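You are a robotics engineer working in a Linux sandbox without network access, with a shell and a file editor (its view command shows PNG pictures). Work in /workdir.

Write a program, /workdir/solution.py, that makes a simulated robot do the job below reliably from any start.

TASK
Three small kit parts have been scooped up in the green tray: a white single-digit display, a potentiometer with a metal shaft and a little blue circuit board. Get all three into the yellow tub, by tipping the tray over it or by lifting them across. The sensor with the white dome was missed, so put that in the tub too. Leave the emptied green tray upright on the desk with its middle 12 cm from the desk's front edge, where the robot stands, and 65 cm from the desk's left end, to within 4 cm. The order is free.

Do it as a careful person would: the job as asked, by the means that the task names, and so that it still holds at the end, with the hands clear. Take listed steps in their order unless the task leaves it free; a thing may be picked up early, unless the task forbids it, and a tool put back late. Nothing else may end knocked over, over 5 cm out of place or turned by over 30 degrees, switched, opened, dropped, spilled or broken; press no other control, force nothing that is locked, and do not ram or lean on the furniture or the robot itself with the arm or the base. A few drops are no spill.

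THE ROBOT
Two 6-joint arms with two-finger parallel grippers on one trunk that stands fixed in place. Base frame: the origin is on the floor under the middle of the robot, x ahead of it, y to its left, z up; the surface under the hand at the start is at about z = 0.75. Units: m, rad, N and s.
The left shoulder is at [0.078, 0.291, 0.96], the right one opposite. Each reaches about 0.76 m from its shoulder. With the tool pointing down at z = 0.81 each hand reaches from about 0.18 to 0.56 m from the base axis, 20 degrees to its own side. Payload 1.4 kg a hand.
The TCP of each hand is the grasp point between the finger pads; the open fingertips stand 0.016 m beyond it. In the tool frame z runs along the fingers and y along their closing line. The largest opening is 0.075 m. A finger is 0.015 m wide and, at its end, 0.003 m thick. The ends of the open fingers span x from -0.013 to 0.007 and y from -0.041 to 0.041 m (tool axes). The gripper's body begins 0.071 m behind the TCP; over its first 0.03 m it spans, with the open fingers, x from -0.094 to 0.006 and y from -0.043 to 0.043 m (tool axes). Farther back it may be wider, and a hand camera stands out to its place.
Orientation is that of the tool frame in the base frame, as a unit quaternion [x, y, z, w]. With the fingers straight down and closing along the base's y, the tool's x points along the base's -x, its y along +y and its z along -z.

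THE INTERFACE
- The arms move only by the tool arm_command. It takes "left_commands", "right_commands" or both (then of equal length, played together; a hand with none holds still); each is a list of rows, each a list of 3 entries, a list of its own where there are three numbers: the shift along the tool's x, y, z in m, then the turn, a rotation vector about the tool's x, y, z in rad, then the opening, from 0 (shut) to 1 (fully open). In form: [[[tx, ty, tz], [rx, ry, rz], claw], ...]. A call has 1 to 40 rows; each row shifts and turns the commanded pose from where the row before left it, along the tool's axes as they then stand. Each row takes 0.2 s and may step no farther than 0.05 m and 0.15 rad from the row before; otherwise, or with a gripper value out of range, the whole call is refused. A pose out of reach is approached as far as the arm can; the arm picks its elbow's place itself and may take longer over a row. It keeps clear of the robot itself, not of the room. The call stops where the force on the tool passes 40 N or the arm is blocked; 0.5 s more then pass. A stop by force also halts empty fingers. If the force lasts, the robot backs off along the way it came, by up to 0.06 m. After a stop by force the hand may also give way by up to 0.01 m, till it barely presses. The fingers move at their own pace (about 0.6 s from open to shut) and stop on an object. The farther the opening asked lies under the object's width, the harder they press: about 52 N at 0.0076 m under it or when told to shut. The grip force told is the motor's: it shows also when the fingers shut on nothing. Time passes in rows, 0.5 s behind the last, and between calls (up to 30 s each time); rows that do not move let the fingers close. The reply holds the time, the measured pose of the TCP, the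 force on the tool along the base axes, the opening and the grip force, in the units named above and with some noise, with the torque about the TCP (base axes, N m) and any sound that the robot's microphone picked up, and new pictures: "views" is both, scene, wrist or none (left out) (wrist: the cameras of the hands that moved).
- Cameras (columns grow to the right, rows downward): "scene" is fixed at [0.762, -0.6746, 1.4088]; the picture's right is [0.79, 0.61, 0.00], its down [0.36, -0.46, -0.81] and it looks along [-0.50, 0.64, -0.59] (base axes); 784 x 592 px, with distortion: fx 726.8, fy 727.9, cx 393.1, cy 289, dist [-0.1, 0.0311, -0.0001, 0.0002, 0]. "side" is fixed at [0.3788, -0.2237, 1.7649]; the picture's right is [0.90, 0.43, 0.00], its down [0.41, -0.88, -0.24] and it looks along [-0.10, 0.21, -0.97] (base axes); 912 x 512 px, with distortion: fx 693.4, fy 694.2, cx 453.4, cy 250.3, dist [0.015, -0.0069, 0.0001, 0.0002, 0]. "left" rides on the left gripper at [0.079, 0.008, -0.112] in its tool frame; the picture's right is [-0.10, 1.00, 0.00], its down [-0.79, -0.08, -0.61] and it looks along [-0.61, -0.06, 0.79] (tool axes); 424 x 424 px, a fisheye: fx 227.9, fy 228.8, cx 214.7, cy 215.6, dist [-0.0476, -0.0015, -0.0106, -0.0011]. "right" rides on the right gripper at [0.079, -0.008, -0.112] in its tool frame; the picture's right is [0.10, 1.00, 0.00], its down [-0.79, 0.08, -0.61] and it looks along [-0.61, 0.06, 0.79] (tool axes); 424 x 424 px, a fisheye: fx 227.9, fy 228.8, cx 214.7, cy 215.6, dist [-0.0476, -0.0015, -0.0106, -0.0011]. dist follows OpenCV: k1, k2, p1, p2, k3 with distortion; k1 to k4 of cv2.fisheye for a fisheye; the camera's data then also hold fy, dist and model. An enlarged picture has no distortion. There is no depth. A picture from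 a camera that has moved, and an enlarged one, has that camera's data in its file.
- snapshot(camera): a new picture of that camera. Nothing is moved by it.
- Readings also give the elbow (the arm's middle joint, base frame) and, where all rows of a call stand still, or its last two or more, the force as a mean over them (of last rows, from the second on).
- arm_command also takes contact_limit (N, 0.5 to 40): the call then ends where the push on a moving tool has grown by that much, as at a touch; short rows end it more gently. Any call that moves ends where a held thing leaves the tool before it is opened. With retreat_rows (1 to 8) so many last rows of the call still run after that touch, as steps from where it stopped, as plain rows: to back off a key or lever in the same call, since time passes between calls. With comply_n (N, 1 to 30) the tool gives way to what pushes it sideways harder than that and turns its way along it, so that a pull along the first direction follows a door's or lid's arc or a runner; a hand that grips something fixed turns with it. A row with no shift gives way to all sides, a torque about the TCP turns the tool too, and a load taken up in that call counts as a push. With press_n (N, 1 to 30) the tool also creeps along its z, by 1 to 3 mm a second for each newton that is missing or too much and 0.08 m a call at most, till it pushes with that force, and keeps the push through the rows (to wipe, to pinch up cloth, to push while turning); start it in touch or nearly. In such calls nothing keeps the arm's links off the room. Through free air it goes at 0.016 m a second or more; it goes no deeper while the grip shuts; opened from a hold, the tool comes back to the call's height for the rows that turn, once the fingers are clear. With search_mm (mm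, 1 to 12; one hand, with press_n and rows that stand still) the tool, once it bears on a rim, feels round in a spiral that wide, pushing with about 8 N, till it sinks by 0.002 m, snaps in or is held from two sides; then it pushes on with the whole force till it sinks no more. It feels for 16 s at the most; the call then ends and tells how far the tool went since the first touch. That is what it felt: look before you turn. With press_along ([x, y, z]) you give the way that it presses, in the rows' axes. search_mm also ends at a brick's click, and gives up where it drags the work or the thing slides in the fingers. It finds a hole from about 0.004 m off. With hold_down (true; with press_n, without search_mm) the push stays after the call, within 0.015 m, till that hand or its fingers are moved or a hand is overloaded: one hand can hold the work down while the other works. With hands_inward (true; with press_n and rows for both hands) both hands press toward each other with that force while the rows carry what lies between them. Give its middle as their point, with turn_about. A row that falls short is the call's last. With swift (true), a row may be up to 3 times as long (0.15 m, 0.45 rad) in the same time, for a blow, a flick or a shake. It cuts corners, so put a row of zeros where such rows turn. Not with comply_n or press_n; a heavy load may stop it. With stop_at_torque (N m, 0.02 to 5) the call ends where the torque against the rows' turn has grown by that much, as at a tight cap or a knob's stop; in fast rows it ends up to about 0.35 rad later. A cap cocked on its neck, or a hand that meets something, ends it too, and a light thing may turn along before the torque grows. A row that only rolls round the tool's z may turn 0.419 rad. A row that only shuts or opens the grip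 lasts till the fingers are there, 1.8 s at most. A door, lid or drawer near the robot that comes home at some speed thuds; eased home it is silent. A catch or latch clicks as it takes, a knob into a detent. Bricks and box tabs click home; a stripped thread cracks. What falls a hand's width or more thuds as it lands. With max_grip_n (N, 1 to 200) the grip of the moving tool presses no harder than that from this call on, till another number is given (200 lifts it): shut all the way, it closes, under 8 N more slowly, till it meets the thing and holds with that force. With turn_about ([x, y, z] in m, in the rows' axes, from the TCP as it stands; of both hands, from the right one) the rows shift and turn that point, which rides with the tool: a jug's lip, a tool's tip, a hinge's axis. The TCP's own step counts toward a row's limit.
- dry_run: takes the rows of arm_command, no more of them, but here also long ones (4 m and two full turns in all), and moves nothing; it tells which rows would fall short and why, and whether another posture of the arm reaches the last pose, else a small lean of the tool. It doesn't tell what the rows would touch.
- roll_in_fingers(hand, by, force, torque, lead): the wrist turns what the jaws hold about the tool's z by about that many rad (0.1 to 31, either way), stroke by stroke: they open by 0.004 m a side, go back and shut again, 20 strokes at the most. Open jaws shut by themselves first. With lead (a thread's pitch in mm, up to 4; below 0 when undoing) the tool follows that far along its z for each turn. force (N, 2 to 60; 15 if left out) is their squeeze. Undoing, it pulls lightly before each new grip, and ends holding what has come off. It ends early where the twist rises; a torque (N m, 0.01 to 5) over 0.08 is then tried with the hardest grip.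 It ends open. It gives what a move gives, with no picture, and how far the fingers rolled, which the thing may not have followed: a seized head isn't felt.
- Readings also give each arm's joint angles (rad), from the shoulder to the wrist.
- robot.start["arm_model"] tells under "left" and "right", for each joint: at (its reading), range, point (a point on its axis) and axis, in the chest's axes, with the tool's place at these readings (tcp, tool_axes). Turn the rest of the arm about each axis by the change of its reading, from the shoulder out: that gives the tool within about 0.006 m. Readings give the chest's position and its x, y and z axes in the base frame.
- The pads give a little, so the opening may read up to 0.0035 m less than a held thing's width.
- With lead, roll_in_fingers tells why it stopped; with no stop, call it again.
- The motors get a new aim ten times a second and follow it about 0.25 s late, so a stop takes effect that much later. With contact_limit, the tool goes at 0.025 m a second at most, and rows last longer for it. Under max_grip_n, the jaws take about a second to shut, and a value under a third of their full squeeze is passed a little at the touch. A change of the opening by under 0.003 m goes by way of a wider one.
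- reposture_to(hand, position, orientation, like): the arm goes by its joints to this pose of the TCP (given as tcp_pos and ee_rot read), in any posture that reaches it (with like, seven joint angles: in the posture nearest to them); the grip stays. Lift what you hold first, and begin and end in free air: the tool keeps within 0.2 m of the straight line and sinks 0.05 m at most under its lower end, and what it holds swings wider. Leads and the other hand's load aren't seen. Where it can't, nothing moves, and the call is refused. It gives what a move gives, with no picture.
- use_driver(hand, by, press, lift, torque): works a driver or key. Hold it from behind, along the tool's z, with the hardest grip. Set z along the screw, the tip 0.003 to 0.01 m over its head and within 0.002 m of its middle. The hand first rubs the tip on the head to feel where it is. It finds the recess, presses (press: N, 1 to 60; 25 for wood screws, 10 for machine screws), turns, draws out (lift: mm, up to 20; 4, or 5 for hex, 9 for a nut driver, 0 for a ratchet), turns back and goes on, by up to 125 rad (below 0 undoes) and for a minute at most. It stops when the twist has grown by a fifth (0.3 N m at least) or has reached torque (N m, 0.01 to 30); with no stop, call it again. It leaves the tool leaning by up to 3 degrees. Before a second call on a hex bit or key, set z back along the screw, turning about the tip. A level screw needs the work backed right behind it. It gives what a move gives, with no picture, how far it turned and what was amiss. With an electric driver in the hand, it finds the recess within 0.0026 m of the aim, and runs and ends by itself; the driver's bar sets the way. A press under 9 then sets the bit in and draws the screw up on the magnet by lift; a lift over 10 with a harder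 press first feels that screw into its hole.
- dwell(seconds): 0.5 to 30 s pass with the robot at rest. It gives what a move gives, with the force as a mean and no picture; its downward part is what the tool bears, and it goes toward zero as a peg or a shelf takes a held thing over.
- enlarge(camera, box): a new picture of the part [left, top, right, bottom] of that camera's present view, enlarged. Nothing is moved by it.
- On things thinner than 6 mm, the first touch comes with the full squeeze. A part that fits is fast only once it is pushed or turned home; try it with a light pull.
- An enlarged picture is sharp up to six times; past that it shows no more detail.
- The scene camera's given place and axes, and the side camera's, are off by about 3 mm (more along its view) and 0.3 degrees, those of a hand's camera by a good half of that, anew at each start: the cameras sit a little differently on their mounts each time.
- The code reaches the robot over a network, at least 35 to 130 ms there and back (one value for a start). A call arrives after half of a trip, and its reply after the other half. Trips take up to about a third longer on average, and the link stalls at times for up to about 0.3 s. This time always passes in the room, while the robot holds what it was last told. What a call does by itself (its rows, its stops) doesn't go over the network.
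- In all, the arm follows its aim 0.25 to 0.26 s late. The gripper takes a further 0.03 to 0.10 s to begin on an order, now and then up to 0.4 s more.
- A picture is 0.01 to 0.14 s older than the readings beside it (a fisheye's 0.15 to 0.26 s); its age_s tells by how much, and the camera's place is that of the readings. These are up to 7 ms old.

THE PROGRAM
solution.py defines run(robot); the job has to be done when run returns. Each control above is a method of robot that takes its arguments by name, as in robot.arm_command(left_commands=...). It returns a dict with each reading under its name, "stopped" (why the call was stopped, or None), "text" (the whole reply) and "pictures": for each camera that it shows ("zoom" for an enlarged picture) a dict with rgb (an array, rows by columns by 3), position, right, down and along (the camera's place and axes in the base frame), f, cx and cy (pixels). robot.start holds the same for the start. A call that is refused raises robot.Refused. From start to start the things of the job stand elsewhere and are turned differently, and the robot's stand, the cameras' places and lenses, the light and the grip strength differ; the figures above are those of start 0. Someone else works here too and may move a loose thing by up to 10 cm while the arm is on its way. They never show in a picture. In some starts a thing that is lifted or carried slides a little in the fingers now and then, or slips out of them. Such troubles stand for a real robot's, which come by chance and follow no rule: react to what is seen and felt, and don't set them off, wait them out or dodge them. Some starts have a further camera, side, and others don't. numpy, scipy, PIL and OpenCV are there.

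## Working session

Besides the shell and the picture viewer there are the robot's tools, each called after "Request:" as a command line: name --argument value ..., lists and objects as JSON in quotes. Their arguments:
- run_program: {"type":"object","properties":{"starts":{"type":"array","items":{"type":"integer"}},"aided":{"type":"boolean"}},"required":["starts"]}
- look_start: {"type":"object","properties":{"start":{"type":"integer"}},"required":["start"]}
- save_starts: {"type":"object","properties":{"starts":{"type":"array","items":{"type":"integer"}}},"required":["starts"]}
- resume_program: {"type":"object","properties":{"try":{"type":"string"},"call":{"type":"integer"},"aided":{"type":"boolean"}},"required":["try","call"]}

Start 0 reads:
time: 0.0
left_tcp_pos: [0.2911, 0.1644, 0.9913]
left_ee_rot: [0.003, 1.0, 0.002, 0.002]
left_contact_force: [-0.4, 0.4, 0.6]
left_ft_torque: [-0.01, -0.01, -0.02]
left_width: 0.075
left_gripper_force: 0.1
left_joint angles: [0.461, 0.131, 0.0, 1.641, 1.37, 1.576, 0.457]
left_elbow: [0.109, 0.2758, 1.2219]
right_tcp_pos: [0.2776, -0.4413, 0.9888]
right_ee_rot: [0.001, 1.0, -0.005, 0.0]
right_contact_force: [-0.8, -0.1, -0.4]
right_ft_torque: [-0.03, 0.01, -0.01]
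right_width: 0.075
right_gripper_force: 0.1
right_joint angles: [-0.49, 0.091, 0.0, 1.696, 1.349, 1.58, -0.49]
right_elbow: [0.0989, -0.3209, 1.2232]
chest position: [-0.0002, 0.0001, 0.96]
chest axes: [[1.0, 0.0, 0.0], [0.0, 1.0, 0.0], [0.0, 0.0, 1.0]]
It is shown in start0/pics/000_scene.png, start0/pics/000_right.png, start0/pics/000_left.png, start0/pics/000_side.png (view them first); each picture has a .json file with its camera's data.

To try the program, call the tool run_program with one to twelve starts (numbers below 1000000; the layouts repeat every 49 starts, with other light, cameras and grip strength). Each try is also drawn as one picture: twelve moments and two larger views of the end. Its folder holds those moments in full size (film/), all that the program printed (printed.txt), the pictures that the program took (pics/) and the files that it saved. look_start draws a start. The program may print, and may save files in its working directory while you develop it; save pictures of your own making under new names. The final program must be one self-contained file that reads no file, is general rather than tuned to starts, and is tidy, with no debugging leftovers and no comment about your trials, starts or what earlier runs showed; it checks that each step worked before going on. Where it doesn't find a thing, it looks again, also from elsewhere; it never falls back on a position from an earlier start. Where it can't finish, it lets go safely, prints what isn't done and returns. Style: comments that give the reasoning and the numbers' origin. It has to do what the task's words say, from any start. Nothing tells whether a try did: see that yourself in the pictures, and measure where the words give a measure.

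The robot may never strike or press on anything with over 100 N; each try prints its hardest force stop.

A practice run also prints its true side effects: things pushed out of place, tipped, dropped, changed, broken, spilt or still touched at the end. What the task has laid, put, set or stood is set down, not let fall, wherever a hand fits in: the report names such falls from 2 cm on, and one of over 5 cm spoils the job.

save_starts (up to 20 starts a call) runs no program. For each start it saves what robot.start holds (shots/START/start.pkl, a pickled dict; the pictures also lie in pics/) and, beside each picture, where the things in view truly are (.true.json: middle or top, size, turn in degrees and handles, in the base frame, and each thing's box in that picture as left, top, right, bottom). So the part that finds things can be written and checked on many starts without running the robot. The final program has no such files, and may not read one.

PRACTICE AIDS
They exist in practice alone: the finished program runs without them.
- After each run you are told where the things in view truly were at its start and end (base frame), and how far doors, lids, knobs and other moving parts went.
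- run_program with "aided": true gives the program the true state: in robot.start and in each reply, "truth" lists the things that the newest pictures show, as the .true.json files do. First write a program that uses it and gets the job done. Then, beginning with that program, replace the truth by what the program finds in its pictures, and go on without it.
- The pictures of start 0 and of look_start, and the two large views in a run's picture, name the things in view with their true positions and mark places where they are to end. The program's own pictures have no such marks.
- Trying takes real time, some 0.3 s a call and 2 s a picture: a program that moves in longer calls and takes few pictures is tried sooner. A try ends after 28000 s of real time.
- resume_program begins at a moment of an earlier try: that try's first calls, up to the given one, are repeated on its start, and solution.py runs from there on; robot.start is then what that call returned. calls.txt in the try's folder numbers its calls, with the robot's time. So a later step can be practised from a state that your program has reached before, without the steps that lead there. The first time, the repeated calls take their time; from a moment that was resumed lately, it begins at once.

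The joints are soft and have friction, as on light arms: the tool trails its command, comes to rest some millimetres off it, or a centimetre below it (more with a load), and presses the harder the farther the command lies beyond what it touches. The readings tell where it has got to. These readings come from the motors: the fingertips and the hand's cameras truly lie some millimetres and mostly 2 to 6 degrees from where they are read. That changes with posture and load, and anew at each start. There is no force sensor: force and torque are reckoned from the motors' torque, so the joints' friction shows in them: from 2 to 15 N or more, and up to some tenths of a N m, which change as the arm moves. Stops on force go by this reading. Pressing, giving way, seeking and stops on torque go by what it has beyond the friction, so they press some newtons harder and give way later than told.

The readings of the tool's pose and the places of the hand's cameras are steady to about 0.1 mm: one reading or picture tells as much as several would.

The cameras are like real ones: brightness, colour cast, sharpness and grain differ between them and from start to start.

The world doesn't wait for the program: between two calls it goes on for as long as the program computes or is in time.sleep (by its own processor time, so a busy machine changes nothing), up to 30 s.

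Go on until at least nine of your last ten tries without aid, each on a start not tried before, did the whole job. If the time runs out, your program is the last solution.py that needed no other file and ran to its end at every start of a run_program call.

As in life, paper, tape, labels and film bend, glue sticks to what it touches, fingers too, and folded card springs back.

```bash
cd /workdir; ls -laR . | head -60; nproc; free -g; python3 -V; python3 -c "import cv2, numpy, scipy; print(cv2.__version__, numpy.__version__, scipy.__version__)"; pip list 2>/dev/null
```

```text
.:
total 16
drwxr-xr-x  4 agent agent 4096 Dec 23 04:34 .
drwxr-xr-x 22 root  root  4096 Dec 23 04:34 ..
drwxr-xr-x  2 agent agent 4096 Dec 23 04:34 pics
drwxr-xr-x  3 agent agent 4096 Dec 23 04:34 start0

./pics:
total 8
drwxr-xr-x 2 agent agent 4096 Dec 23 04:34 .
drwxr-xr-x 4 agent agent 4096 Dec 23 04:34 ..

./start0:
total 12
drwxr-xr-x 3 agent agent 4096 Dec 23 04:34 .
drwxr-xr-x 4 agent agent 4096 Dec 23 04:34 ..
drwxr-xr-x 2 agent agent 4096 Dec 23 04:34 pics

./start0/pics:
total 1780
drwxr-xr-x 2 agent agent   4096 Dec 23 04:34 .
drwxr-xr-x 3 agent agent   4096 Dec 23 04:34 ..
-rw-r--r-- 1 agent agent    276 Jan  1  1970 000_left.json
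-rw-r--r-- 1 agent agent 248377 Jan  1  1970 000_left.png
-rw-r--r-- 1 agent agent    279 Jan  1  1970 000_right.json
-rw-r--r-- 1 agent agent 214426 Jan  1  1970 000_right.png
-rw-r--r-- 1 agent agent    273 Jan  1  1970 000_scene.json
-rw-r--r-- 1 agent agent 634502 Jan  1  1970 000_scene.png
-rw-r--r-- 1 agent agent    274 Jan  1  1970 000_side.json
-rw-r--r-- 1 agent agent 693540 Jan  1  1970 000_side.png
2
               total        used        free      shared  buff/cache   available
Mem:               3           0           3           0           0           3
Swap:              0           0           0
Python 3.13.15
4.12.0 2.3.5 1.16.1
```

View /workdir/start0/pics/000_scene.png

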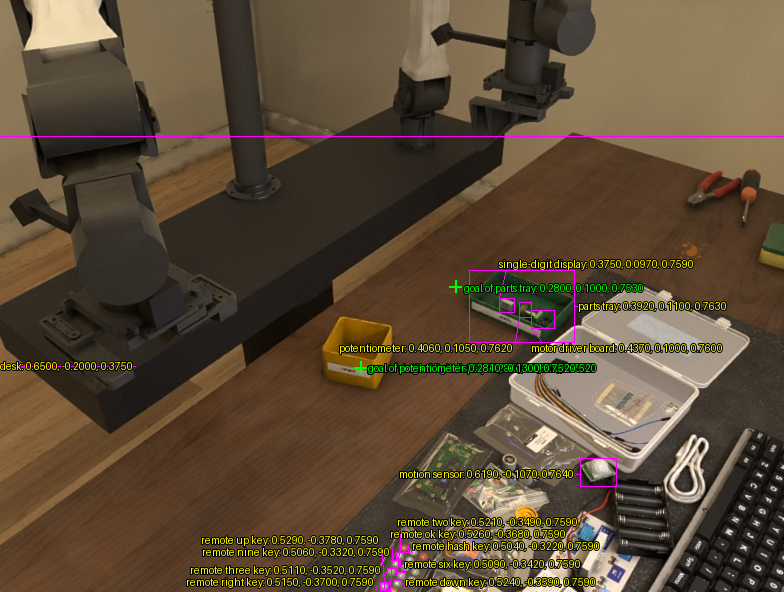

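View /workdir/start0/pics/000_side.png

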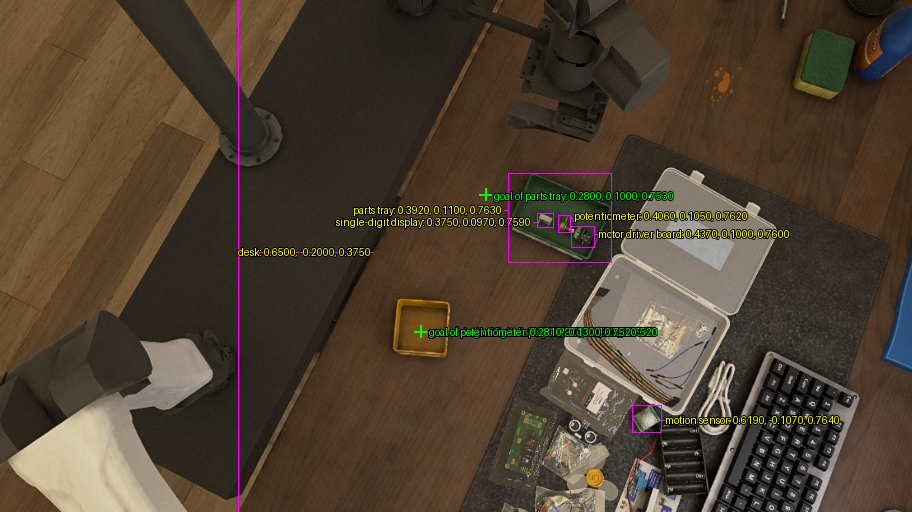

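View /workdir/start0/pics/000_left.png

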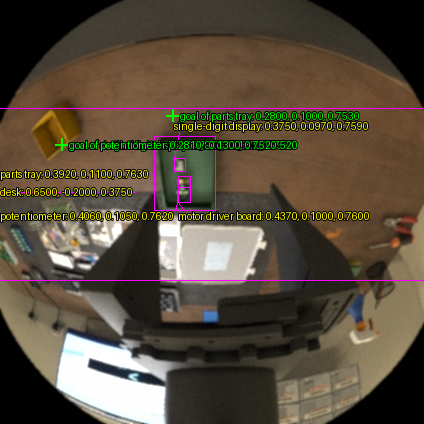

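View /workdir/start0/pics/000_right.png

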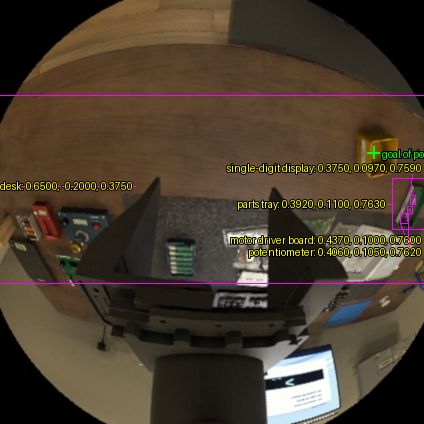

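Request:
save_starts --starts '[0,1,2,3,4,5,6,7,8,9,10,11,12,13,14,15,16,17,18,19]'

```text
shots/0: start.pkl, pics/000_scene.true.json, pics/000_right.true.json, pics/000_left.true.json, pics/000_side.true.json
shots/1: start.pkl, pics/000_scene.true.json, pics/000_right.true.json, pics/000_left.true.json, pics/000_side.true.json
shots/2: start.pkl, pics/000_scene.true.json, pics/000_right.true.json, pics/000_left.true.json, pics/000_side.true.json
shots/3: start.pkl, pics/000_scene.true.json, pics/000_right.true.json, pics/000_left.true.json, pics/000_side.true.json
shots/4: start.pkl, pics/000_scene.true.json, pics/000_right.true.json, pics/000_left.true.json, pics/000_side.true.json
shots/5: start.pkl, pics/000_scene.true.json, pics/000_right.true.json, pics/000_left.true.json, pics/000_side.true.json
shots/6: start.pkl, pics/000_scene.true.json, pics/000_right.true.json, pics/000_left.true.json, pics/000_side.true.json
shots/7: start.pkl, pics/000_scene.true.json, pics/000_right.true.json, pics/000_left.true.json, pics/000_side.true.json
shots/8: start.pkl, pics/000_scene.true.json, pics/000_right.true.json, pics/000_left.true.json, pics/000_side.true.json
shots/9: start.pkl, pics/000_scene.true.json, pics/000_right.true.json, pics/000_left.true.json, pics/000_side.true.json
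shots/10: start.pkl, pics/000_scene.true.json, pics/000_right.true.json, pics/000_left.true.json, pics/000_side.true.json
shots/11: start.pkl, pics/000_scene.true.json, pics/000_right.true.json, pics/000_left.true.json, pics/000_side.true.json
shots/12: start.pkl, pics/000_scene.true.json, pics/000_right.true.json, pics/000_left.true.json, pics/000_side.true.json
shots/13: start.pkl, pics/000_scene.true.json, pics/000_right.true.json, pics/000_left.true.json, pics/000_side.true.json
shots/14: start.pkl, pics/000_scene.true.json, pics/000_right.true.json, pics/000_left.true.json, pics/000_side.true.json
shots/15: start.pkl, pics/000_scene.true.json, pics/000_right.true.json, pics/000_left.true.json, pics/000_side.true.json
shots/16: start.pkl, pics/000_scene.true.json, pics/000_right.true.json, pics/000_left.true.json, pics/000_side.true.json
shots/17: start.pkl, pics/000_scene.true.json, pics/000_right.true.json, pics/000_left.true.json, pics/000_side.true.json
shots/18: start.pkl, pics/000_scene.true.json, pics/000_right.true.json, pics/000_left.true.json, pics/000_side.true.json
shots/19: start.pkl, pics/000_scene.true.json, pics/000_right.true.json, pics/000_left.true.json, pics/000_side.true.json
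```

```bash
cd /workdir; cat start0/pics/*.json; ls; ls shots | head -30; ls -R shots/0
```

```text
{"position": [0.2117, 0.1715, 1.104], "right": [0.1023, 0.9948, 0.0036], "down": [0.7846, -0.083, 0.6145], "along": [0.6115, -0.0601, -0.7889], "f": 227.9, "cx": 214.7, "cy": 215.6, "fy": 228.8, "dist": [-0.0476, -0.0015, -0.0106, -0.0011], "model": "fisheye", "age_s": 0.199}{"position": [0.1981, -0.4478, 1.1019], "right": [-0.0964, 0.9953, -0.0103], "down": [0.7863, 0.0824, 0.6123], "along": [0.6103, 0.0509, -0.7906], "f": 227.9, "cx": 214.7, "cy": 215.6, "fy": 228.8, "dist": [-0.0476, -0.0015, -0.0106, -0.0011], "model": "fisheye", "age_s": 0.208}{"position": [0.762, -0.6746, 1.4088], "right": [0.7892, 0.6142, 0.0], "down": [0.3614, -0.4644, -0.8085], "along": [-0.4965, 0.6381, -0.5885], "f": 726.8, "cx": 393.1, "cy": 289.0, "fy": 727.9, "dist": [-0.1, 0.0311, -0.0001, 0.0002, 0], "model": "radial", "age_s": 0.021}{"position": [0.3788, -0.2237, 1.7649], "right": [0.9043, 0.427, 0.0], "down": [0.4147, -0.8784, -0.2377], "along": [-0.1015, 0.2149, -0.9713], "f": 693.4, "cx": 453.4, "cy": 250.3, "fy": 694.2, "dist": [0.015, -0.0069, 0.0001, 0.0002, 0], "model": "radial", "age_s": 0.036}pics
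shots
start0
0
1
10
11
12
13
14
15
16
17
18
19
2
3
4
5
6
7
8
9
shots/0:
pics
start.pkl

shots/0/pics:
000_left.json
000_left.png
000_left.true.json
000_right.json
000_right.png
000_right.true.json
000_scene.json
000_scene.png
000_scene.true.json
000_side.json
000_side.png
000_side.true.json
```

Request:
save_starts --starts '[20,21,22,23,24,25,26,27,28,29,30,31,32,33,34,35,36,37,38,39]'

```text
shots/20: start.pkl, pics/000_scene.true.json, pics/000_right.true.json, pics/000_left.true.json, pics/000_side.true.json
shots/21: start.pkl, pics/000_scene.true.json, pics/000_right.true.json, pics/000_left.true.json, pics/000_side.true.json
shots/22: start.pkl, pics/000_scene.true.json, pics/000_right.true.json, pics/000_left.true.json, pics/000_side.true.json
shots/23: start.pkl, pics/000_scene.true.json, pics/000_right.true.json, pics/000_left.true.json, pics/000_side.true.json
shots/24: start.pkl, pics/000_scene.true.json, pics/000_right.true.json, pics/000_left.true.json, pics/000_side.true.json
shots/25: start.pkl, pics/000_scene.true.json, pics/000_right.true.json, pics/000_left.true.json, pics/000_side.true.json
shots/26: start.pkl, pics/000_scene.true.json, pics/000_right.true.json, pics/000_left.true.json, pics/000_side.true.json
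shots/27: start.pkl, pics/000_scene.true.json, pics/000_right.true.json, pics/000_left.true.json, pics/000_side.true.json
shots/28: start.pkl, pics/000_scene.true.json, pics/000_right.true.json, pics/000_left.true.json, pics/000_side.true.json
shots/29: start.pkl, pics/000_scene.true.json, pics/000_right.true.json, pics/000_left.true.json, pics/000_side.true.json
shots/30: start.pkl, pics/000_scene.true.json, pics/000_right.true.json, pics/000_left.true.json, pics/000_side.true.json
shots/31: start.pkl, pics/000_scene.true.json, pics/000_right.true.json, pics/000_left.true.json, pics/000_side.true.json
shots/32: start.pkl, pics/000_scene.true.json, pics/000_right.true.json, pics/000_left.true.json, pics/000_side.true.json
shots/33: start.pkl, pics/000_scene.true.json, pics/000_right.true.json, pics/000_left.true.json, pics/000_side.true.json
shots/34: start.pkl, pics/000_scene.true.json, pics/000_right.true.json, pics/000_left.true.json, pics/000_side.true.json
shots/35: start.pkl, pics/000_scene.true.json, pics/000_right.true.json, pics/000_left.true.json, pics/000_side.true.json
shots/36: start.pkl, pics/000_scene.true.json, pics/000_right.true.json, pics/000_left.true.json, pics/000_side.true.json
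shots/37: start.pkl, pics/000_scene.true.json, pics/000_right.true.json, pics/000_left.true.json, pics/000_side.true.json
shots/38: start.pkl, pics/000_scene.true.json, pics/000_right.true.json, pics/000_left.true.json, pics/000_side.true.json
shots/39: start.pkl, pics/000_scene.true.json, pics/000_right.true.json, pics/000_left.true.json, pics/000_side.true.json
```

```bash
cd /workdir; cat shots/0/pics/000_scene.true.json; echo; python3 -c "
import pickle
s=pickle.load(open('shots/0/start.pkl','rb'))
for k,v in s.items():
    if k=='pictures':
        for c,p in v.items(): print(c,{a:(b if a!='rgb' else b.shape) for a,b in p.items()})
    else: print(k,repr(v))
"
```

```text
{"time_s": 0.0, "things": [{"name": "motion sensor", "centre": [0.619, -0.107, 0.764], "size": [0.025, 0.032, 0.024], "yaw": -34.0, "tilt": 0, "foot_top_z": [0.752, 0.776], "box": [580, 458, 616, 486]}, {"name": "spent cell tub", "top": [0.281, -0.13, 0.752], "size": [0.068, 0.068], "yaw": 21.0}, {"name": "motor driver board", "centre": [0.437, 0.1, 0.76], "size": [0.022, 0.028, 0.013], "yaw": -90.0, "tilt": 1, "foot_top_z": [0.754, 0.767], "box": [531, 310, 554, 328]}, {"name": "single-digit display", "centre": [0.375, 0.097, 0.759], "size": [0.014, 0.019, 0.013], "yaw": -90.0, "tilt": 1, "foot_top_z": [0.753, 0.766], "box": [499, 298, 514, 312]}, {"name": "potentiometer", "centre": [0.406, 0.105, 0.762], "size": [0.026, 0.015, 0.017], "yaw": -90.0, "tilt": 1, "foot_top_z": [0.753, 0.77], "box": [519, 302, 531, 317]}, {"name": "parts tray", "centre": [0.392, 0.11, 0.763], "size": [0.13, 0.09, 0.024], "yaw": 0.0, "tilt": 1, "foot_top_z": [0.75, 0.776], "box": [469, 270, 574, 342]}, {"name": "desk", "centre": [0.65, -0.2, 0.375], "size": [1.9, 0.98, 0.75], "yaw": -90.0, "tilt": 0, "foot_top_z": [0.0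, 0.75], "box": [-14, 136, 800, 593]}, {"name": "remote right key", "centre": [0.515, -0.37, 0.759], "handles": [[0.515, -0.37, 0.759]], "moves": "slides", "axis": [0.0, 0.0, -1.0], "now": -0.0, "shut_open": [0.0, 0.0], "box": [380, 582, 388, 590]}, {"name": "remote three key", "centre": [0.511, -0.352, 0.759], "handles": [[0.511, -0.352, 0.759]], "moves": "slides", "axis": [0.0, 0.0, -1.0], "now": -0.0, "shut_open": [0.0, 0.0], "box": [387, 568, 396, 575]}, {"name": "remote six key", "centre": [0.509, -0.342, 0.759], "handles": [[0.509, -0.342, 0.759]], "moves": "slides", "axis": [0.0, 0.0, -1.0], "now": -0.0, "shut_open": [0.0, 0.0], "box": [391, 560, 400, 567]}, {"name": "remote nine key", "centre": [0.506, -0.332, 0.759], "handles": [[0.506, -0.332, 0.759]], "moves": "slides", "axis": [0.0, 0.0, -1.0], "now": -0.0, "shut_open": [0.0, 0.0], "box": [396, 552, 403, 559]}, {"name": "remote hash key", "centre": [0.504, -0.322, 0.759], "handles": [[0.504, -0.322, 0.759]], "moves": "slides", "axis": [0.0, 0.0, -1.0], "now": -0.0, "shut_open": [0.0, 0.0], "box": [400, 545, 408, 552]}, {"name": "remote up key", "centre": [0.529, -0.378, 0.759], "handles": [[0.529, -0.378, 0.759]], "moves": "slides", "axis": [0.0, 0.0, -1.0], "now": -0.0, "shut_open": [0.0, 0.0], "box": [385, 595, 393, 601]}, {"name": "remote ok key", "centre": [0.526, -0.368, 0.759], "handles": [[0.526, -0.368, 0.759]], "moves": "slides", "axis": [0.0, 0.0, -1.0], "now": -0.0, "shut_open": [0.0, 0.0], "box": [390, 587, 397, 595]}, {"name": "remote down key", "centre": [0.524, -0.359, 0.759], "handles": [[0.524, -0.359, 0.759]], "moves": "slides", "axis": [0.0, 0.0, -1.0], "now": -0.0, "shut_open": [0.0, 0.0], "box": [393, 580, 401, 587]}, {"name": "remote two key", "centre": [0.521, -0.349, 0.759], "handles":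 [[0.521, -0.349, 0.759]], "moves": "slides", "axis": [0.0, 0.0, -1.0], "now": -0.0, "shut_open": [0.0, 0.0], "box": [397, 572, 405, 579]}]}
stopped None
text 'time: 0.0\nleft_tcp_pos: [0.2911, 0.1644, 0.9913]\nleft_ee_rot: [0.003, 1.0, 0.002, 0.002]\nleft_contact_force: [-0.4, 0.4, 0.6]\nleft_ft_torque: [-0.01, -0.01, -0.02]\nleft_width: 0.075\nleft_gripper_force: 0.1\nleft_joint angles: [0.461, 0.131, 0.0, 1.641, 1.37, 1.576, 0.457]\nleft_elbow: [0.109, 0.2758, 1.2219]\nright_tcp_pos: [0.2776, -0.4413, 0.9888]\nright_ee_rot: [0.001, 1.0, -0.005, 0.0]\nright_contact_force: [-0.8, -0.1, -0.4]\nright_ft_torque: [-0.03, 0.01, -0.01]\nright_width: 0.075\nright_gripper_force: 0.1\nright_joint angles: [-0.49, 0.091, 0.0, 1.696, 1.349, 1.58, -0.49]\nright_elbow: [0.0989, -0.3209, 1.2232]\nchest position: [-0.0002, 0.0001, 0.96]\nchest axes: [[1.0, 0.0, 0.0], [0.0, 1.0, 0.0], [0.0, 0.0, 1.0]]'
time 0.0
left_tcp_pos [0.2911, 0.1644, 0.9913]
left_ee_rot [0.003, 1.0, 0.002, 0.002]
left_contact_force [-0.4, 0.4, 0.6]
left_ft_torque [-0.01, -0.01, -0.02]
left_width 0.075
left_gripper_force 0.1
left_joint angles [0.461, 0.131, 0.0, 1.641, 1.37, 1.576, 0.457]
left_elbow [0.109, 0.2758, 1.2219]
right_tcp_pos [0.2776, -0.4413, 0.9888]
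right_ee_rot [0.001, 1.0, -0.005, 0.0]
right_contact_force [-0.8, -0.1, -0.4]
right_ft_torque [-0.03, 0.01, -0.01]
right_width 0.075
right_gripper_force 0.1
right_joint angles [-0.49, 0.091, 0.0, 1.696, 1.349, 1.58, -0.49]
right_elbow [0.0989, -0.3209, 1.2232]
chest position [-0.0002, 0.0001, 0.96]
chest axes [[1.0, 0.0, 0.0], [0.0, 1.0, 0.0], [0.0, 0.0, 1.0]]
scene {'position': array([ 0.762 , -0.6746,  1.4088]), 'right': array([0.7892, 0.6142, 0.    ]), 'down': array([ 0.3614, -0.4644, -0.8085]), 'along': array([-0.4965,  0.6381, -0.5885]), 'f': 726.8, 'cx': 393.1, 'cy': 289.0, 'fy': 727.9, 'dist': array([-0.1   ,  0.0311, -0.0001,  0.0002,  0.    ]), 'model': 'radial', 'age_s': 0.021, 'rgb': (592, 784, 3)}
right {'position': array([ 0.1981, -0.4478,  1.1019]), 'right': array([-0.0964,  0.9953, -0.0103]), 'down': array([0.7863, 0.0824, 0.6123]), 'along': array([ 0.6103,  0.0509, -0.7906]), 'f': 227.9, 'cx': 214.7, 'cy': 215.6, 'fy': 228.8, 'dist': array([-0.0476, -0.0015, -0.0106, -0.0011]), 'model': 'fisheye', 'age_s': 0.208, 'rgb': (424, 424, 3)}
left {'position': array([0.2117, 0.1715, 1.104 ]), 'right': array([0.1023, 0.9948, 0.0036]), 'down': array([ 0.7846, -0.083 ,  0.6145]), 'along': array([ 0.6115, -0.0601, -0.7889]), 'f': 227.9, 'cx': 214.7, 'cy': 215.6, 'fy': 228.8, 'dist': array([-0.0476, -0.0015, -0.0106, -0.0011]), 'model': 'fisheye', 'age_s': 0.199, 'rgb': (424, 424, 3)}
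side {'position': array([ 0.3788, -0.2237,  1.7649]), 'right': array([0.9043, 0.427 , 0.    ]), 'down': array([ 0.4147, -0.8784, -0.2377]), 'along': array([-0.1015,  0.2149, -0.9713]), 'f': 693.4, 'cx': 453.4, 'cy': 250.3, 'fy': 694.2, 'dist': array([ 0.015 , -0.0069,  0.0001,  0.0002,  0.    ]), 'model': 'radial', 'age_s': 0.036, 'rgb': (512, 912, 3)}
arm_model {'left': {'at': [0.46129, 0.13107, 0.0, 1.64009, 1.36939, 1.57516, 0.45693], 'range': [[-2.58309, 3.01942], [-1.53589, 2.05949], [0.0, 0.0], [0.03491, 3.05433], [-1.53589, 1.53589], [0.03491, 3.10669], [-2.05949, 2.05949]], 'point': [[0.06, 0.3, -0.0409], [0.0779, 0.2911, 0.0], [0.0779, 0.2911, 0.0], [0.1088, 0.2757, 0.2617], [0.3345, 0.1635, 0.2718], [0.3699, 0.1459, 0.1978], [0.3347, 0.1636, 0.1625]], 'axis': [[0.0, 0.0, -1.0], [0.4452, 0.8954, 0.0], [0.0, 0.0, 0.0], [0.4452, 0.8954, 0.0], [0.4452, 0.8954, 0.0], [0.8954, -0.4452, 0.0009], [-0.0028, -0.0036, 1.0]], 'slides': [False, False, False, False, False, False, False], 'tcp': [0.291, 0.1643, 0.0313], 'tool_axes': [[-1.0, 0.0045, -0.0028], [0.0044, 1.0, 0.0036], [0.0028, 0.0036, -1.0]]}, 'right': {'at': [-0.49044, 0.09006, 0.0, 1.69629, 1.34984, 1.57952, -0.48956], 'range': [[-2.58309, 3.01942], [-1.53589, 2.05949], [0.0, 0.0], [0.03491, 3.05433], [-1.53589, 1.53589], [0.03491, 3.10669], [-2.05949, 2.05949]], 'point': [[0.06, -0.3, -0.0409], [0.0777, -0.3094, 0.0], [0.0777, -0.3094, 0.0], [0.0986, -0.3206, 0.2629], [0.321, -0.4394, 0.2692], [0.3562, -0.4582, 0.1954], [0.3214, -0.4399, 0.1599]], 'axis': [[0.0, 0.0, 1.0], [0.471, 0.8821, 0.0], [0.0, 0.0, 0.0], [0.471, 0.8821, 0.0], [0.471, 0.8821, 0.0], [-0.8821, 0.471, -0.0056], [0.0008, -0.0103, -0.9999]], 'slides': [False, False, False, False, False, False, False], 'tcp': [0.2775, -0.4412, 0.0288], 'tool_axes':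 [[-1.0, 0.0009, -0.0008], [0.0009, 0.9999, -0.0103], [0.0008, -0.0103, -0.9999]]}}
```

Request:
save_starts --starts '[40,41,42,43,44,45,46,47,48,49,50,51,52,53,54,55,56,57,58,59]'

```text
shots/40: start.pkl, pics/000_scene.true.json, pics/000_right.true.json, pics/000_left.true.json, pics/000_side.true.json
shots/41: start.pkl, pics/000_scene.true.json, pics/000_right.true.json, pics/000_left.true.json, pics/000_side.true.json
shots/42: start.pkl, pics/000_scene.true.json, pics/000_right.true.json, pics/000_left.true.json, pics/000_side.true.json
shots/43: start.pkl, pics/000_scene.true.json, pics/000_right.true.json, pics/000_left.true.json, pics/000_side.true.json
shots/44: start.pkl, pics/000_scene.true.json, pics/000_right.true.json, pics/000_left.true.json, pics/000_side.true.json
shots/45: start.pkl, pics/000_scene.true.json, pics/000_right.true.json, pics/000_left.true.json, pics/000_side.true.json
shots/46: start.pkl, pics/000_scene.true.json, pics/000_right.true.json, pics/000_left.true.json, pics/000_side.true.json
shots/47: start.pkl, pics/000_scene.true.json, pics/000_right.true.json, pics/000_left.true.json, pics/000_side.true.json
shots/48: start.pkl, pics/000_scene.true.json, pics/000_right.true.json, pics/000_left.true.json, pics/000_side.true.json
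shots/49: start.pkl, pics/000_scene.true.json, pics/000_right.true.json, pics/000_left.true.json, pics/000_side.true.json
shots/50: start.pkl, pics/000_scene.true.json, pics/000_right.true.json, pics/000_left.true.json, pics/000_side.true.json
shots/51: start.pkl, pics/000_scene.true.json, pics/000_right.true.json, pics/000_left.true.json, pics/000_side.true.json
shots/52: start.pkl, pics/000_scene.true.json, pics/000_right.true.json, pics/000_left.true.json, pics/000_side.true.json
shots/53: start.pkl, pics/000_scene.true.json, pics/000_right.true.json, pics/000_left.true.json, pics/000_side.true.json
shots/54: start.pkl, pics/000_scene.true.json, pics/000_right.true.json, pics/000_left.true.json, pics/000_side.true.json
shots/55: start.pkl, pics/000_scene.true.json, pics/000_right.true.json, pics/000_left.true.json, pics/000_side.true.json
shots/56: start.pkl, pics/000_scene.true.json, pics/000_right.true.json, pics/000_left.true.json, pics/000_side.true.json
shots/57: start.pkl, pics/000_scene.true.json, pics/000_right.true.json, pics/000_left.true.json, pics/000_side.true.json
shots/58: start.pkl, pics/000_scene.true.json, pics/000_right.true.json, pics/000_left.true.json, pics/000_side.true.json
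shots/59: start.pkl, pics/000_scene.true.json, pics/000_right.true.json, pics/000_left.true.json, pics/000_side.true.json
```

```bash
cd /workdir; mkdir -p dev; cat > dev/lst.py <<'E'
import json,pickle,glob,os,sys
for s in range(60):
    if not os.path.exists(f'shots/{s}'): continue
    st=pickle.load(open(f'shots/{s}/start.pkl','rb'))
    T={}
    for f in glob.glob(f'shots/{s}/pics/*.true.json'):
        for t in json.load(open(f))['things']: T[t['name']]=t
    def g(n):
        t=T.get(n)
        if not t: return n[:4]+' --'
        c=t.get('centre',t.get('top'))
        return f"{n[:4]} {c[0]:.3f},{c[1]:.3f},{c[2]:.3f} {t['yaw']:.0f}"
    print(s,len(st['pictures']),'|'.join(g(n) for n in ['desk','parts tray','spent cell tub','motion sensor']), st['pictures']['scene']['position'], st['left_tcp_pos'], st['right_tcp_pos'])
E
python3 dev/lst.py
```

```text
0 4 desk 0.650,-0.200,0.375 -90|part 0.392,0.110,0.763 0|spen 0.281,-0.130,0.752 21|moti 0.619,-0.107,0.764 -34 [ 0.762  -0.6746  1.4088] [0.2911, 0.1644, 0.9913] [0.2776, -0.4413, 0.9888]
1 4 desk 0.750,-0.150,0.375 -90|part 0.492,0.160,0.763 0|spen 0.295,0.046,0.775 -96|moti 0.719,-0.057,0.764 -34 [ 0.6542 -0.7174  1.4418] [0.3333, 0.2117, 0.9914] [0.2928, -0.4154, 0.9896]
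2 4 desk 0.650,-0.200,0.375 -90|part 0.392,0.110,0.763 0|spen 0.349,-0.062,0.752 -136|moti 0.619,-0.107,0.764 -34 [ 1.0215 -0.2785  1.3282] [0.3275, 0.2221, 0.9911] [0.2795, -0.4365, 0.9874]
3 4 desk 0.700,-0.200,0.375 -90|part 0.442,0.110,0.763 0|spen 0.306,-0.112,0.775 -50|moti 0.669,-0.107,0.764 -34 [0.9879 0.2134 1.3533] [0.2977, 0.1476, 0.9918] [0.2761, -0.4428, 0.9878]
4 4 desk 0.700,-0.200,0.375 -90|part 0.442,0.110,0.763 0|spen 0.332,-0.045,0.775 -44|moti 0.669,-0.107,0.764 -34 [0.999  0.0259 1.4679] [0.2949, 0.1584, 0.9912] [0.2796, -0.4394, 1.0093]
5 4 desk 0.700,-0.150,0.375 -90|part 0.442,0.160,0.763 0|spen 0.371,0.037,0.775 96|moti 0.669,-0.057,0.764 -34 [ 0.7786 -0.4763  1.5117] [0.2955, 0.2624, 0.9909] [0.2915, -0.4115, 0.9869]
6 4 desk 0.389,-0.601,0.375 -135|part 0.426,-0.200,0.763 -45|spen 0.207,-0.235,0.775 -18|moti 0.433,-0.514,0.764 -79 [ 0.9951 -0.3632  1.5126] [0.2426, 0.3145, 0.8754] [0.2442, -0.3116, 0.8764]
7 4 desk 0.750,-0.200,0.375 -90|part 0.492,0.110,0.763 0|spen 0.389,-0.068,0.775 174|moti 0.719,-0.107,0.764 -34 [ 0.837  -0.6311  1.4726] [0.302, 0.1416, 0.9904] [0.2764, -0.4419, 0.9889]
8 4 desk 0.750,-0.100,0.375 -90|part 0.493,0.210,0.763 0|spen 0.374,0.068,0.775 136|moti 0.719,-0.007,0.764 -34 [0.8511 0.3611 1.4951] [0.3114, 0.2404, 0.9914] [0.3012, -0.3965, 0.988]
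9 4 desk 0.700,-0.150,0.375 -90|part 0.442,0.160,0.763 0|spen 0.354,0.018,0.775 154|moti 0.669,-0.057,0.764 -34 [ 0.658  -0.6943  1.4079] [0.3281, 0.2219, 0.9922] [0.2935, -0.4139, 0.9904]
10 4 desk 0.650,-0.100,0.375 -90|part 0.393,0.210,0.763 0|spen 0.294,0.047,0.775 -124|moti 0.619,-0.007,0.764 -34 [0.8532 0.2949 1.4526] [0.3222, 0.2646, 0.9912] [0.305, -0.3817, 0.9868]
11 4 desk 0.750,-0.100,0.375 -90|part 0.493,0.210,0.763 0|spen 0.439,0.088,0.775 -102|moti 0.719,-0.007,0.764 -34 [ 0.9303 -0.3767  1.5146] [0.321, 0.2272, 0.9915] [0.2999, -0.396, 0.9891]
12 4 desk 0.601,-0.389,0.375 -135|part 0.638,0.013,0.763 -45|spen 0.366,-0.014,0.775 170|moti 0.645,-0.301,0.764 -79 [0.7066 0.2703 1.5724] [0.2632, 0.0697, 0.992] [0.2548, -0.4769, 0.9905]
13 4 desk 0.700,-0.150,0.375 -90|part 0.442,0.160,0.763 0|spen 0.349,-0.055,0.775 -28|moti 0.669,-0.057,0.764 -34 [ 0.6617 -0.6589  1.4507] [0.3075, 0.2457, 0.9913] [0.291, -0.419, 0.9883]
14 4 desk 0.424,-0.566,0.375 -135|part 0.461,-0.164,0.763 -45|spen 0.202,-0.167,0.775 132|moti 0.468,-0.478,0.764 -79 [ 1.0991 -0.2304  1.3946] [0.2401, 0.3137, 0.8729] [0.2469, -0.3124, 0.8786]
15 4 desk 0.700,-0.150,0.375 -90|part 0.442,0.160,0.763 0|spen 0.371,-0.076,0.775 18|moti 0.669,-0.057,0.764 -34 [ 0.7801 -0.5436  1.5187] [0.2819, 0.1759, 1.0195] [0.2895, -0.4204, 0.9898]
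16 4 desk 0.354,-0.566,0.375 -135|part 0.391,-0.164,0.763 -45|spen 0.208,-0.157,0.752 -94|moti 0.397,-0.478,0.764 -79 [ 0.7767 -0.513   1.4473] [0.2736, -0.0097, 0.9926] [0.1584, -0.538, 1.011]
17 4 desk 0.650,-0.150,0.375 -90|part 0.392,0.160,0.763 0|spen 0.360,-0.065,0.752 21|moti 0.619,-0.057,0.764 -34 [0.7364 0.1553 1.6081] [0.2823, 0.1802, 1.021] [0.294, -0.416, 0.9903]
18 4 desk 0.389,-0.601,0.375 -135|part 0.426,-0.200,0.763 -45|spen 0.214,-0.163,0.752 -24|moti 0.433,-0.514,0.764 -79 [ 1.0749 -0.2695  1.5118] [0.3946, 0.3005, 0.8845] [0.3977, -0.3006, 0.8858]
19 4 desk 0.700,-0.150,0.375 -90|part 0.442,0.160,0.763 0|spen 0.378,0.050,0.775 7|moti 0.669,-0.057,0.764 -34 [0.9782 0.2215 1.3987] [0.3315, 0.2153, 0.9913] [0.2952, -0.4129, 0.9888]
20 4 desk 0.601,-0.389,0.375 -135|part 0.638,0.013,0.763 -45|spen 0.381,0.019,0.775 53|moti 0.645,-0.301,0.764 -79 [ 0.3168 -0.6164  1.6063] [0.3149, 0.1094, 0.992] [0.2549, -0.4727, 0.9932]
21 4 desk 0.424,-0.566,0.375 -135|part 0.461,-0.164,0.763 -45|spen 0.227,-0.142,0.775 -154|moti 0.468,-0.478,0.764 -79 [ 1.0959 -0.0402  1.7243] [0.2756, -0.0325, 0.9923] [0.169, -0.5324, 0.9908]
22 4 desk 0.700,-0.100,0.375 -90|part 0.443,0.210,0.763 0|spen 0.347,0.085,0.775 135|moti 0.669,-0.007,0.764 -34 [0.9509 0.1978 1.455 ] [0.3124, 0.2808, 0.9916] [0.3042, -0.3884, 0.9876]
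23 4 desk 0.750,-0.100,0.375 -90|part 0.493,0.210,0.763 0|spen 0.344,0.012,0.775 -16|moti 0.719,-0.007,0.764 -34 [0.7485 0.4428 1.4835] [0.324, 0.2227, 0.9916] [0.2985, -0.3985, 0.9889]
24 4 desk 0.700,-0.150,0.375 -90|part 0.442,0.160,0.763 0|spen 0.337,0.042,0.775 104|moti 0.669,-0.057,0.764 -34 [0.9784 0.0994 1.4543] [0.3019, 0.2554, 1.0172] [0.2928, -0.4119, 0.9894]
25 4 desk 0.750,-0.100,0.375 -90|part 0.493,0.210,0.763 0|spen 0.453,-0.044,0.775 -51|moti 0.719,-0.007,0.764 -34 [0.9957 0.2113 1.4737] [0.3106, 0.242, 0.9911] [0.2963, -0.4039, 0.9883]
26 4 desk 0.750,-0.150,0.375 -90|part 0.492,0.160,0.763 0|spen 0.468,-0.116,0.775 48|moti 0.719,-0.057,0.764 -34 [0.508  0.4842 1.5195] [0.3195, 0.2324, 0.9909] [0.2862, -0.4283, 0.9887]
27 4 desk 0.650,-0.200,0.375 -90|part 0.392,0.110,0.763 0|spen 0.322,-0.052,0.775 4|moti 0.619,-0.107,0.764 -34 [ 0.7518 -0.6886  1.3969] [0.2987, 0.1504, 0.9918] [0.2811, -0.4373, 1.0137]
28 4 desk 0.389,-0.601,0.375 -135|part 0.426,-0.200,0.763 -45|spen 0.229,-0.219,0.752 -128|moti 0.433,-0.514,0.764 -79 [0.449  0.4303 1.6314] [0.3054, 0.2981, 1.0144] [0.299, -0.4609, 1.0148]
29 4 desk 0.601,-0.318,0.375 -135|part 0.638,0.083,0.763 -45|spen 0.387,0.004,0.752 53|moti 0.645,-0.231,0.764 -79 [1.0591 0.1079 1.4084] [0.2498, 0.1217, 1.0287] [0.2691, -0.4517, 0.9892]
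30 4 desk 0.700,-0.150,0.375 -90|part 0.442,0.160,0.763 0|spen 0.329,0.008,0.775 -139|moti 0.669,-0.057,0.764 -34 [1.08   0.0718 1.3315] [0.3246, 0.224, 0.9915] [0.2937, -0.415, 0.9883]
31 4 desk 0.601,-0.318,0.375 -135|part 0.638,0.083,0.763 -45|spen 0.418,0.093,0.752 -149|moti 0.645,-0.231,0.764 -79 [1.3856 0.155  1.5409] [0.2518, 0.1033, 1.0299] [0.2752, -0.4499, 0.9899]
32 4 desk 0.750,-0.200,0.375 -90|part 0.492,0.110,0.763 0|spen 0.459,-0.117,0.775 34|moti 0.719,-0.107,0.764 -34 [0.5286 0.505  1.4579] [0.2937, 0.16, 0.9913] [0.2742, -0.4446, 0.9889]
33 4 desk 0.389,-0.530,0.375 -135|part 0.426,-0.129,0.763 -45|spen 0.213,-0.139,0.775 -64|moti 0.433,-0.443,0.764 -79 [8.417e-01 1.200e-03 1.520e+00] [0.2722, -0.0244, 0.9925] [0.3061, -0.3005, 0.9896]
34 4 desk 0.700,-0.100,0.375 -90|part 0.443,0.210,0.763 0|spen 0.347,-0.007,0.775 161|moti 0.669,-0.007,0.764 -34 [0.8552 0.2891 1.5044] [0.2852, 0.2746, 1.0248] [0.3007, -0.3933, 0.9891]
35 4 desk 0.650,-0.150,0.375 -90|part 0.392,0.160,0.763 0|spen 0.362,-0.083,0.752 -128|moti 0.619,-0.057,0.764 -34 [ 0.6692 -0.5811  1.4907] [0.3135, 0.2416, 0.9914] [0.2935, -0.4176, 0.9889]
36 4 desk 0.389,-0.601,0.375 -135|part 0.426,-0.200,0.763 -45|spen 0.225,-0.198,0.775 -13|moti 0.433,-0.514,0.764 -79 [ 0.719  -0.0742  1.5582] [0.2713, -0.0216, 0.9936] [0.1564, -0.5441, 0.9909]
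37 4 desk 0.650,-0.200,0.375 -90|part 0.392,0.110,0.763 0|spen 0.294,-0.111,0.775 91|moti 0.619,-0.107,0.764 -34 [ 0.7501 -0.6683  1.4302] [0.2907, 0.1628, 0.9939] [0.277, -0.4398, 0.9882]
38 4 desk 0.700,-0.150,0.375 -90|part 0.442,0.160,0.763 0|spen 0.372,0.042,0.775 42|moti 0.669,-0.057,0.764 -34 [ 0.615  -0.738   1.3354] [0.2982, 0.2568, 0.9903] [0.2957, -0.4138, 0.9899]
39 4 desk 0.389,-0.601,0.375 -135|part 0.426,-0.200,0.763 -45|spen 0.203,-0.170,0.775 172|moti 0.433,-0.514,0.764 -79 [0.6491 0.3264 1.6604] [0.2417, 0.312, 0.8752] [0.2432, -0.3139, 0.8756]
40 4 desk 0.601,-0.318,0.375 -135|part 0.638,0.083,0.763 -45|spen 0.386,0.062,0.775 -16|moti 0.645,-0.231,0.764 -79 [ 1.0948 -0.2014  1.3786] [0.3085, 0.1271, 0.9933] [0.2737, -0.4507, 0.9893]
41 4 desk 0.424,-0.566,0.375 -135|part 0.461,-0.164,0.763 -45|spen 0.202,-0.214,0.775 -116|moti 0.468,-0.478,0.764 -79 [0.6434 0.5049 1.5103] [0.2398, 0.3123, 0.8719] [0.2429, -0.313, 0.8745]
42 4 desk 0.650,-0.200,0.375 -90|part 0.392,0.110,0.763 0|spen 0.229,-0.106,0.752 -90|moti 0.619,-0.107,0.764 -34 [ 0.7224 -0.5457  1.5155] [0.2866, 0.1709, 0.9916] [0.2785, -0.44, 0.9895]
43 4 desk 0.650,-0.200,0.375 -90|part 0.392,0.110,0.763 0|spen 0.275,-0.060,0.752 -151|moti 0.619,-0.107,0.764 -34 [0.9167 0.2829 1.3351] [0.3248, 0.2278, 0.9911] [0.28, -0.4355, 0.9891]
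44 4 desk 0.700,-0.200,0.375 -90|part 0.442,0.110,0.763 0|spen 0.418,-0.090,0.775 177|moti 0.669,-0.107,0.764 -34 [ 0.7266 -0.5671  1.5542] [0.2898, 0.1641, 0.9912] [0.2763, -0.441, 0.9896]
45 4 desk 0.750,-0.150,0.375 -90|part 0.492,0.160,0.763 0|spen 0.371,0.043,0.775 -95|moti 0.719,-0.057,0.764 -34 [ 0.2954 -0.5588  1.5813] [0.3511, 0.2382, 0.9908] [0.2922, -0.417, 0.9875]
46 4 desk 0.601,-0.318,0.375 -135|part 0.638,0.083,0.763 -45|spen 0.404,0.017,0.775 126|moti 0.645,-0.231,0.764 -79 [ 1.0914 -0.0467  1.4197] [0.309, 0.125, 0.9916] [0.2703, -0.4507, 1.0255]
47 4 desk 0.750,-0.150,0.375 -90|part 0.492,0.160,0.763 0|spen 0.384,-0.038,0.775 51|moti 0.719,-0.057,0.764 -34 [1.0482 0.0906 1.4559] [0.2896, 0.1629, 0.9918] [0.29, -0.4227, 0.9886]
48 4 desk 0.601,-0.389,0.375 -135|part 0.638,0.013,0.763 -45|spen 0.385,0.022,0.775 66|moti 0.645,-0.301,0.764 -79 [ 0.9549 -0.0588  1.5288] [0.3095, 0.1234, 0.9916] [0.2555, -0.4732, 0.9898]
49 4 desk 0.650,-0.200,0.375 -90|part 0.392,0.110,0.763 0|spen 0.281,-0.130,0.775 21|moti 0.619,-0.107,0.764 -34 [0.8395 0.6715 1.6315] [0.3059, 0.1352, 0.9914] [0.2777, -0.4411, 0.9889]
50 4 desk 0.750,-0.150,0.375 -90|part 0.492,0.160,0.763 0|spen 0.295,0.046,0.775 -96|moti 0.719,-0.057,0.764 -34 [1.0504 0.1212 1.408 ] [0.3117, 0.2411, 0.9908] [0.2937, -0.4158, 0.9898]
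51 4 desk 0.650,-0.200,0.375 -90|part 0.392,0.110,0.763 0|spen 0.349,-0.062,0.752 -136|moti 0.619,-0.107,0.764 -34 [ 0.733  -0.6786  1.3355] [0.3214, 0.2301, 0.9909] [0.2786, -0.436, 0.9873]
52 4 desk 0.700,-0.200,0.375 -90|part 0.442,0.110,0.763 0|spen 0.306,-0.112,0.775 -50|moti 0.669,-0.107,0.764 -34 [ 0.5606 -0.6019  1.586 ] [0.2876, 0.1673, 0.9916] [0.2759, -0.4426, 0.9876]
53 4 desk 0.700,-0.200,0.375 -90|part 0.442,0.110,0.763 0|spen 0.332,-0.045,0.775 -44|moti 0.669,-0.107,0.764 -34 [ 0.781  -0.6784  1.4304] [0.296, 0.1527, 0.9917] [0.2794, -0.4392, 0.9895]
54 4 desk 0.700,-0.150,0.375 -90|part 0.442,0.160,0.763 0|spen 0.371,0.037,0.775 96|moti 0.669,-0.057,0.764 -34 [0.6652 0.2976 1.5949] [0.3265, 0.2223, 0.991] [0.292, -0.4118, 1.0091]
55 4 desk 0.389,-0.601,0.375 -135|part 0.426,-0.200,0.763 -45|spen 0.207,-0.235,0.775 -18|moti 0.433,-0.514,0.764 -79 [1.1031 0.1459 1.8974] [0.2426, 0.3146, 0.8753] [0.2445, -0.3117, 0.8763]
56 4 desk 0.750,-0.200,0.375 -90|part 0.492,0.110,0.763 0|spen 0.389,-0.068,0.775 174|moti 0.719,-0.107,0.764 -34 [ 0.8443 -0.6232  1.4736] [0.2985, 0.1489, 0.9912] [0.2753, -0.4411, 0.9889]
57 4 desk 0.750,-0.100,0.375 -90|part 0.493,0.210,0.763 0|spen 0.374,0.068,0.775 136|moti 0.719,-0.007,0.764 -34 [1.0232 0.3247 1.3468] [0.3129, 0.2379, 0.9911] [0.3014, -0.397, 0.988]
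58 4 desk 0.700,-0.150,0.375 -90|part 0.442,0.160,0.763 0|spen 0.354,0.018,0.775 154|moti 0.669,-0.057,0.764 -34 [ 0.3131 -0.5878  1.5589] [0.3101, 0.2473, 0.9922] [0.2941, -0.4142, 0.9905]
59 4 desk 0.650,-0.100,0.375 -90|part 0.393,0.210,0.763 0|spen 0.294,0.047,0.775 -124|moti 0.619,-0.007,0.764 -34 [0.6957 0.3339 1.551 ] [0.3075, 0.2457, 0.9905] [0.3058, -0.3827, 0.9886]
```

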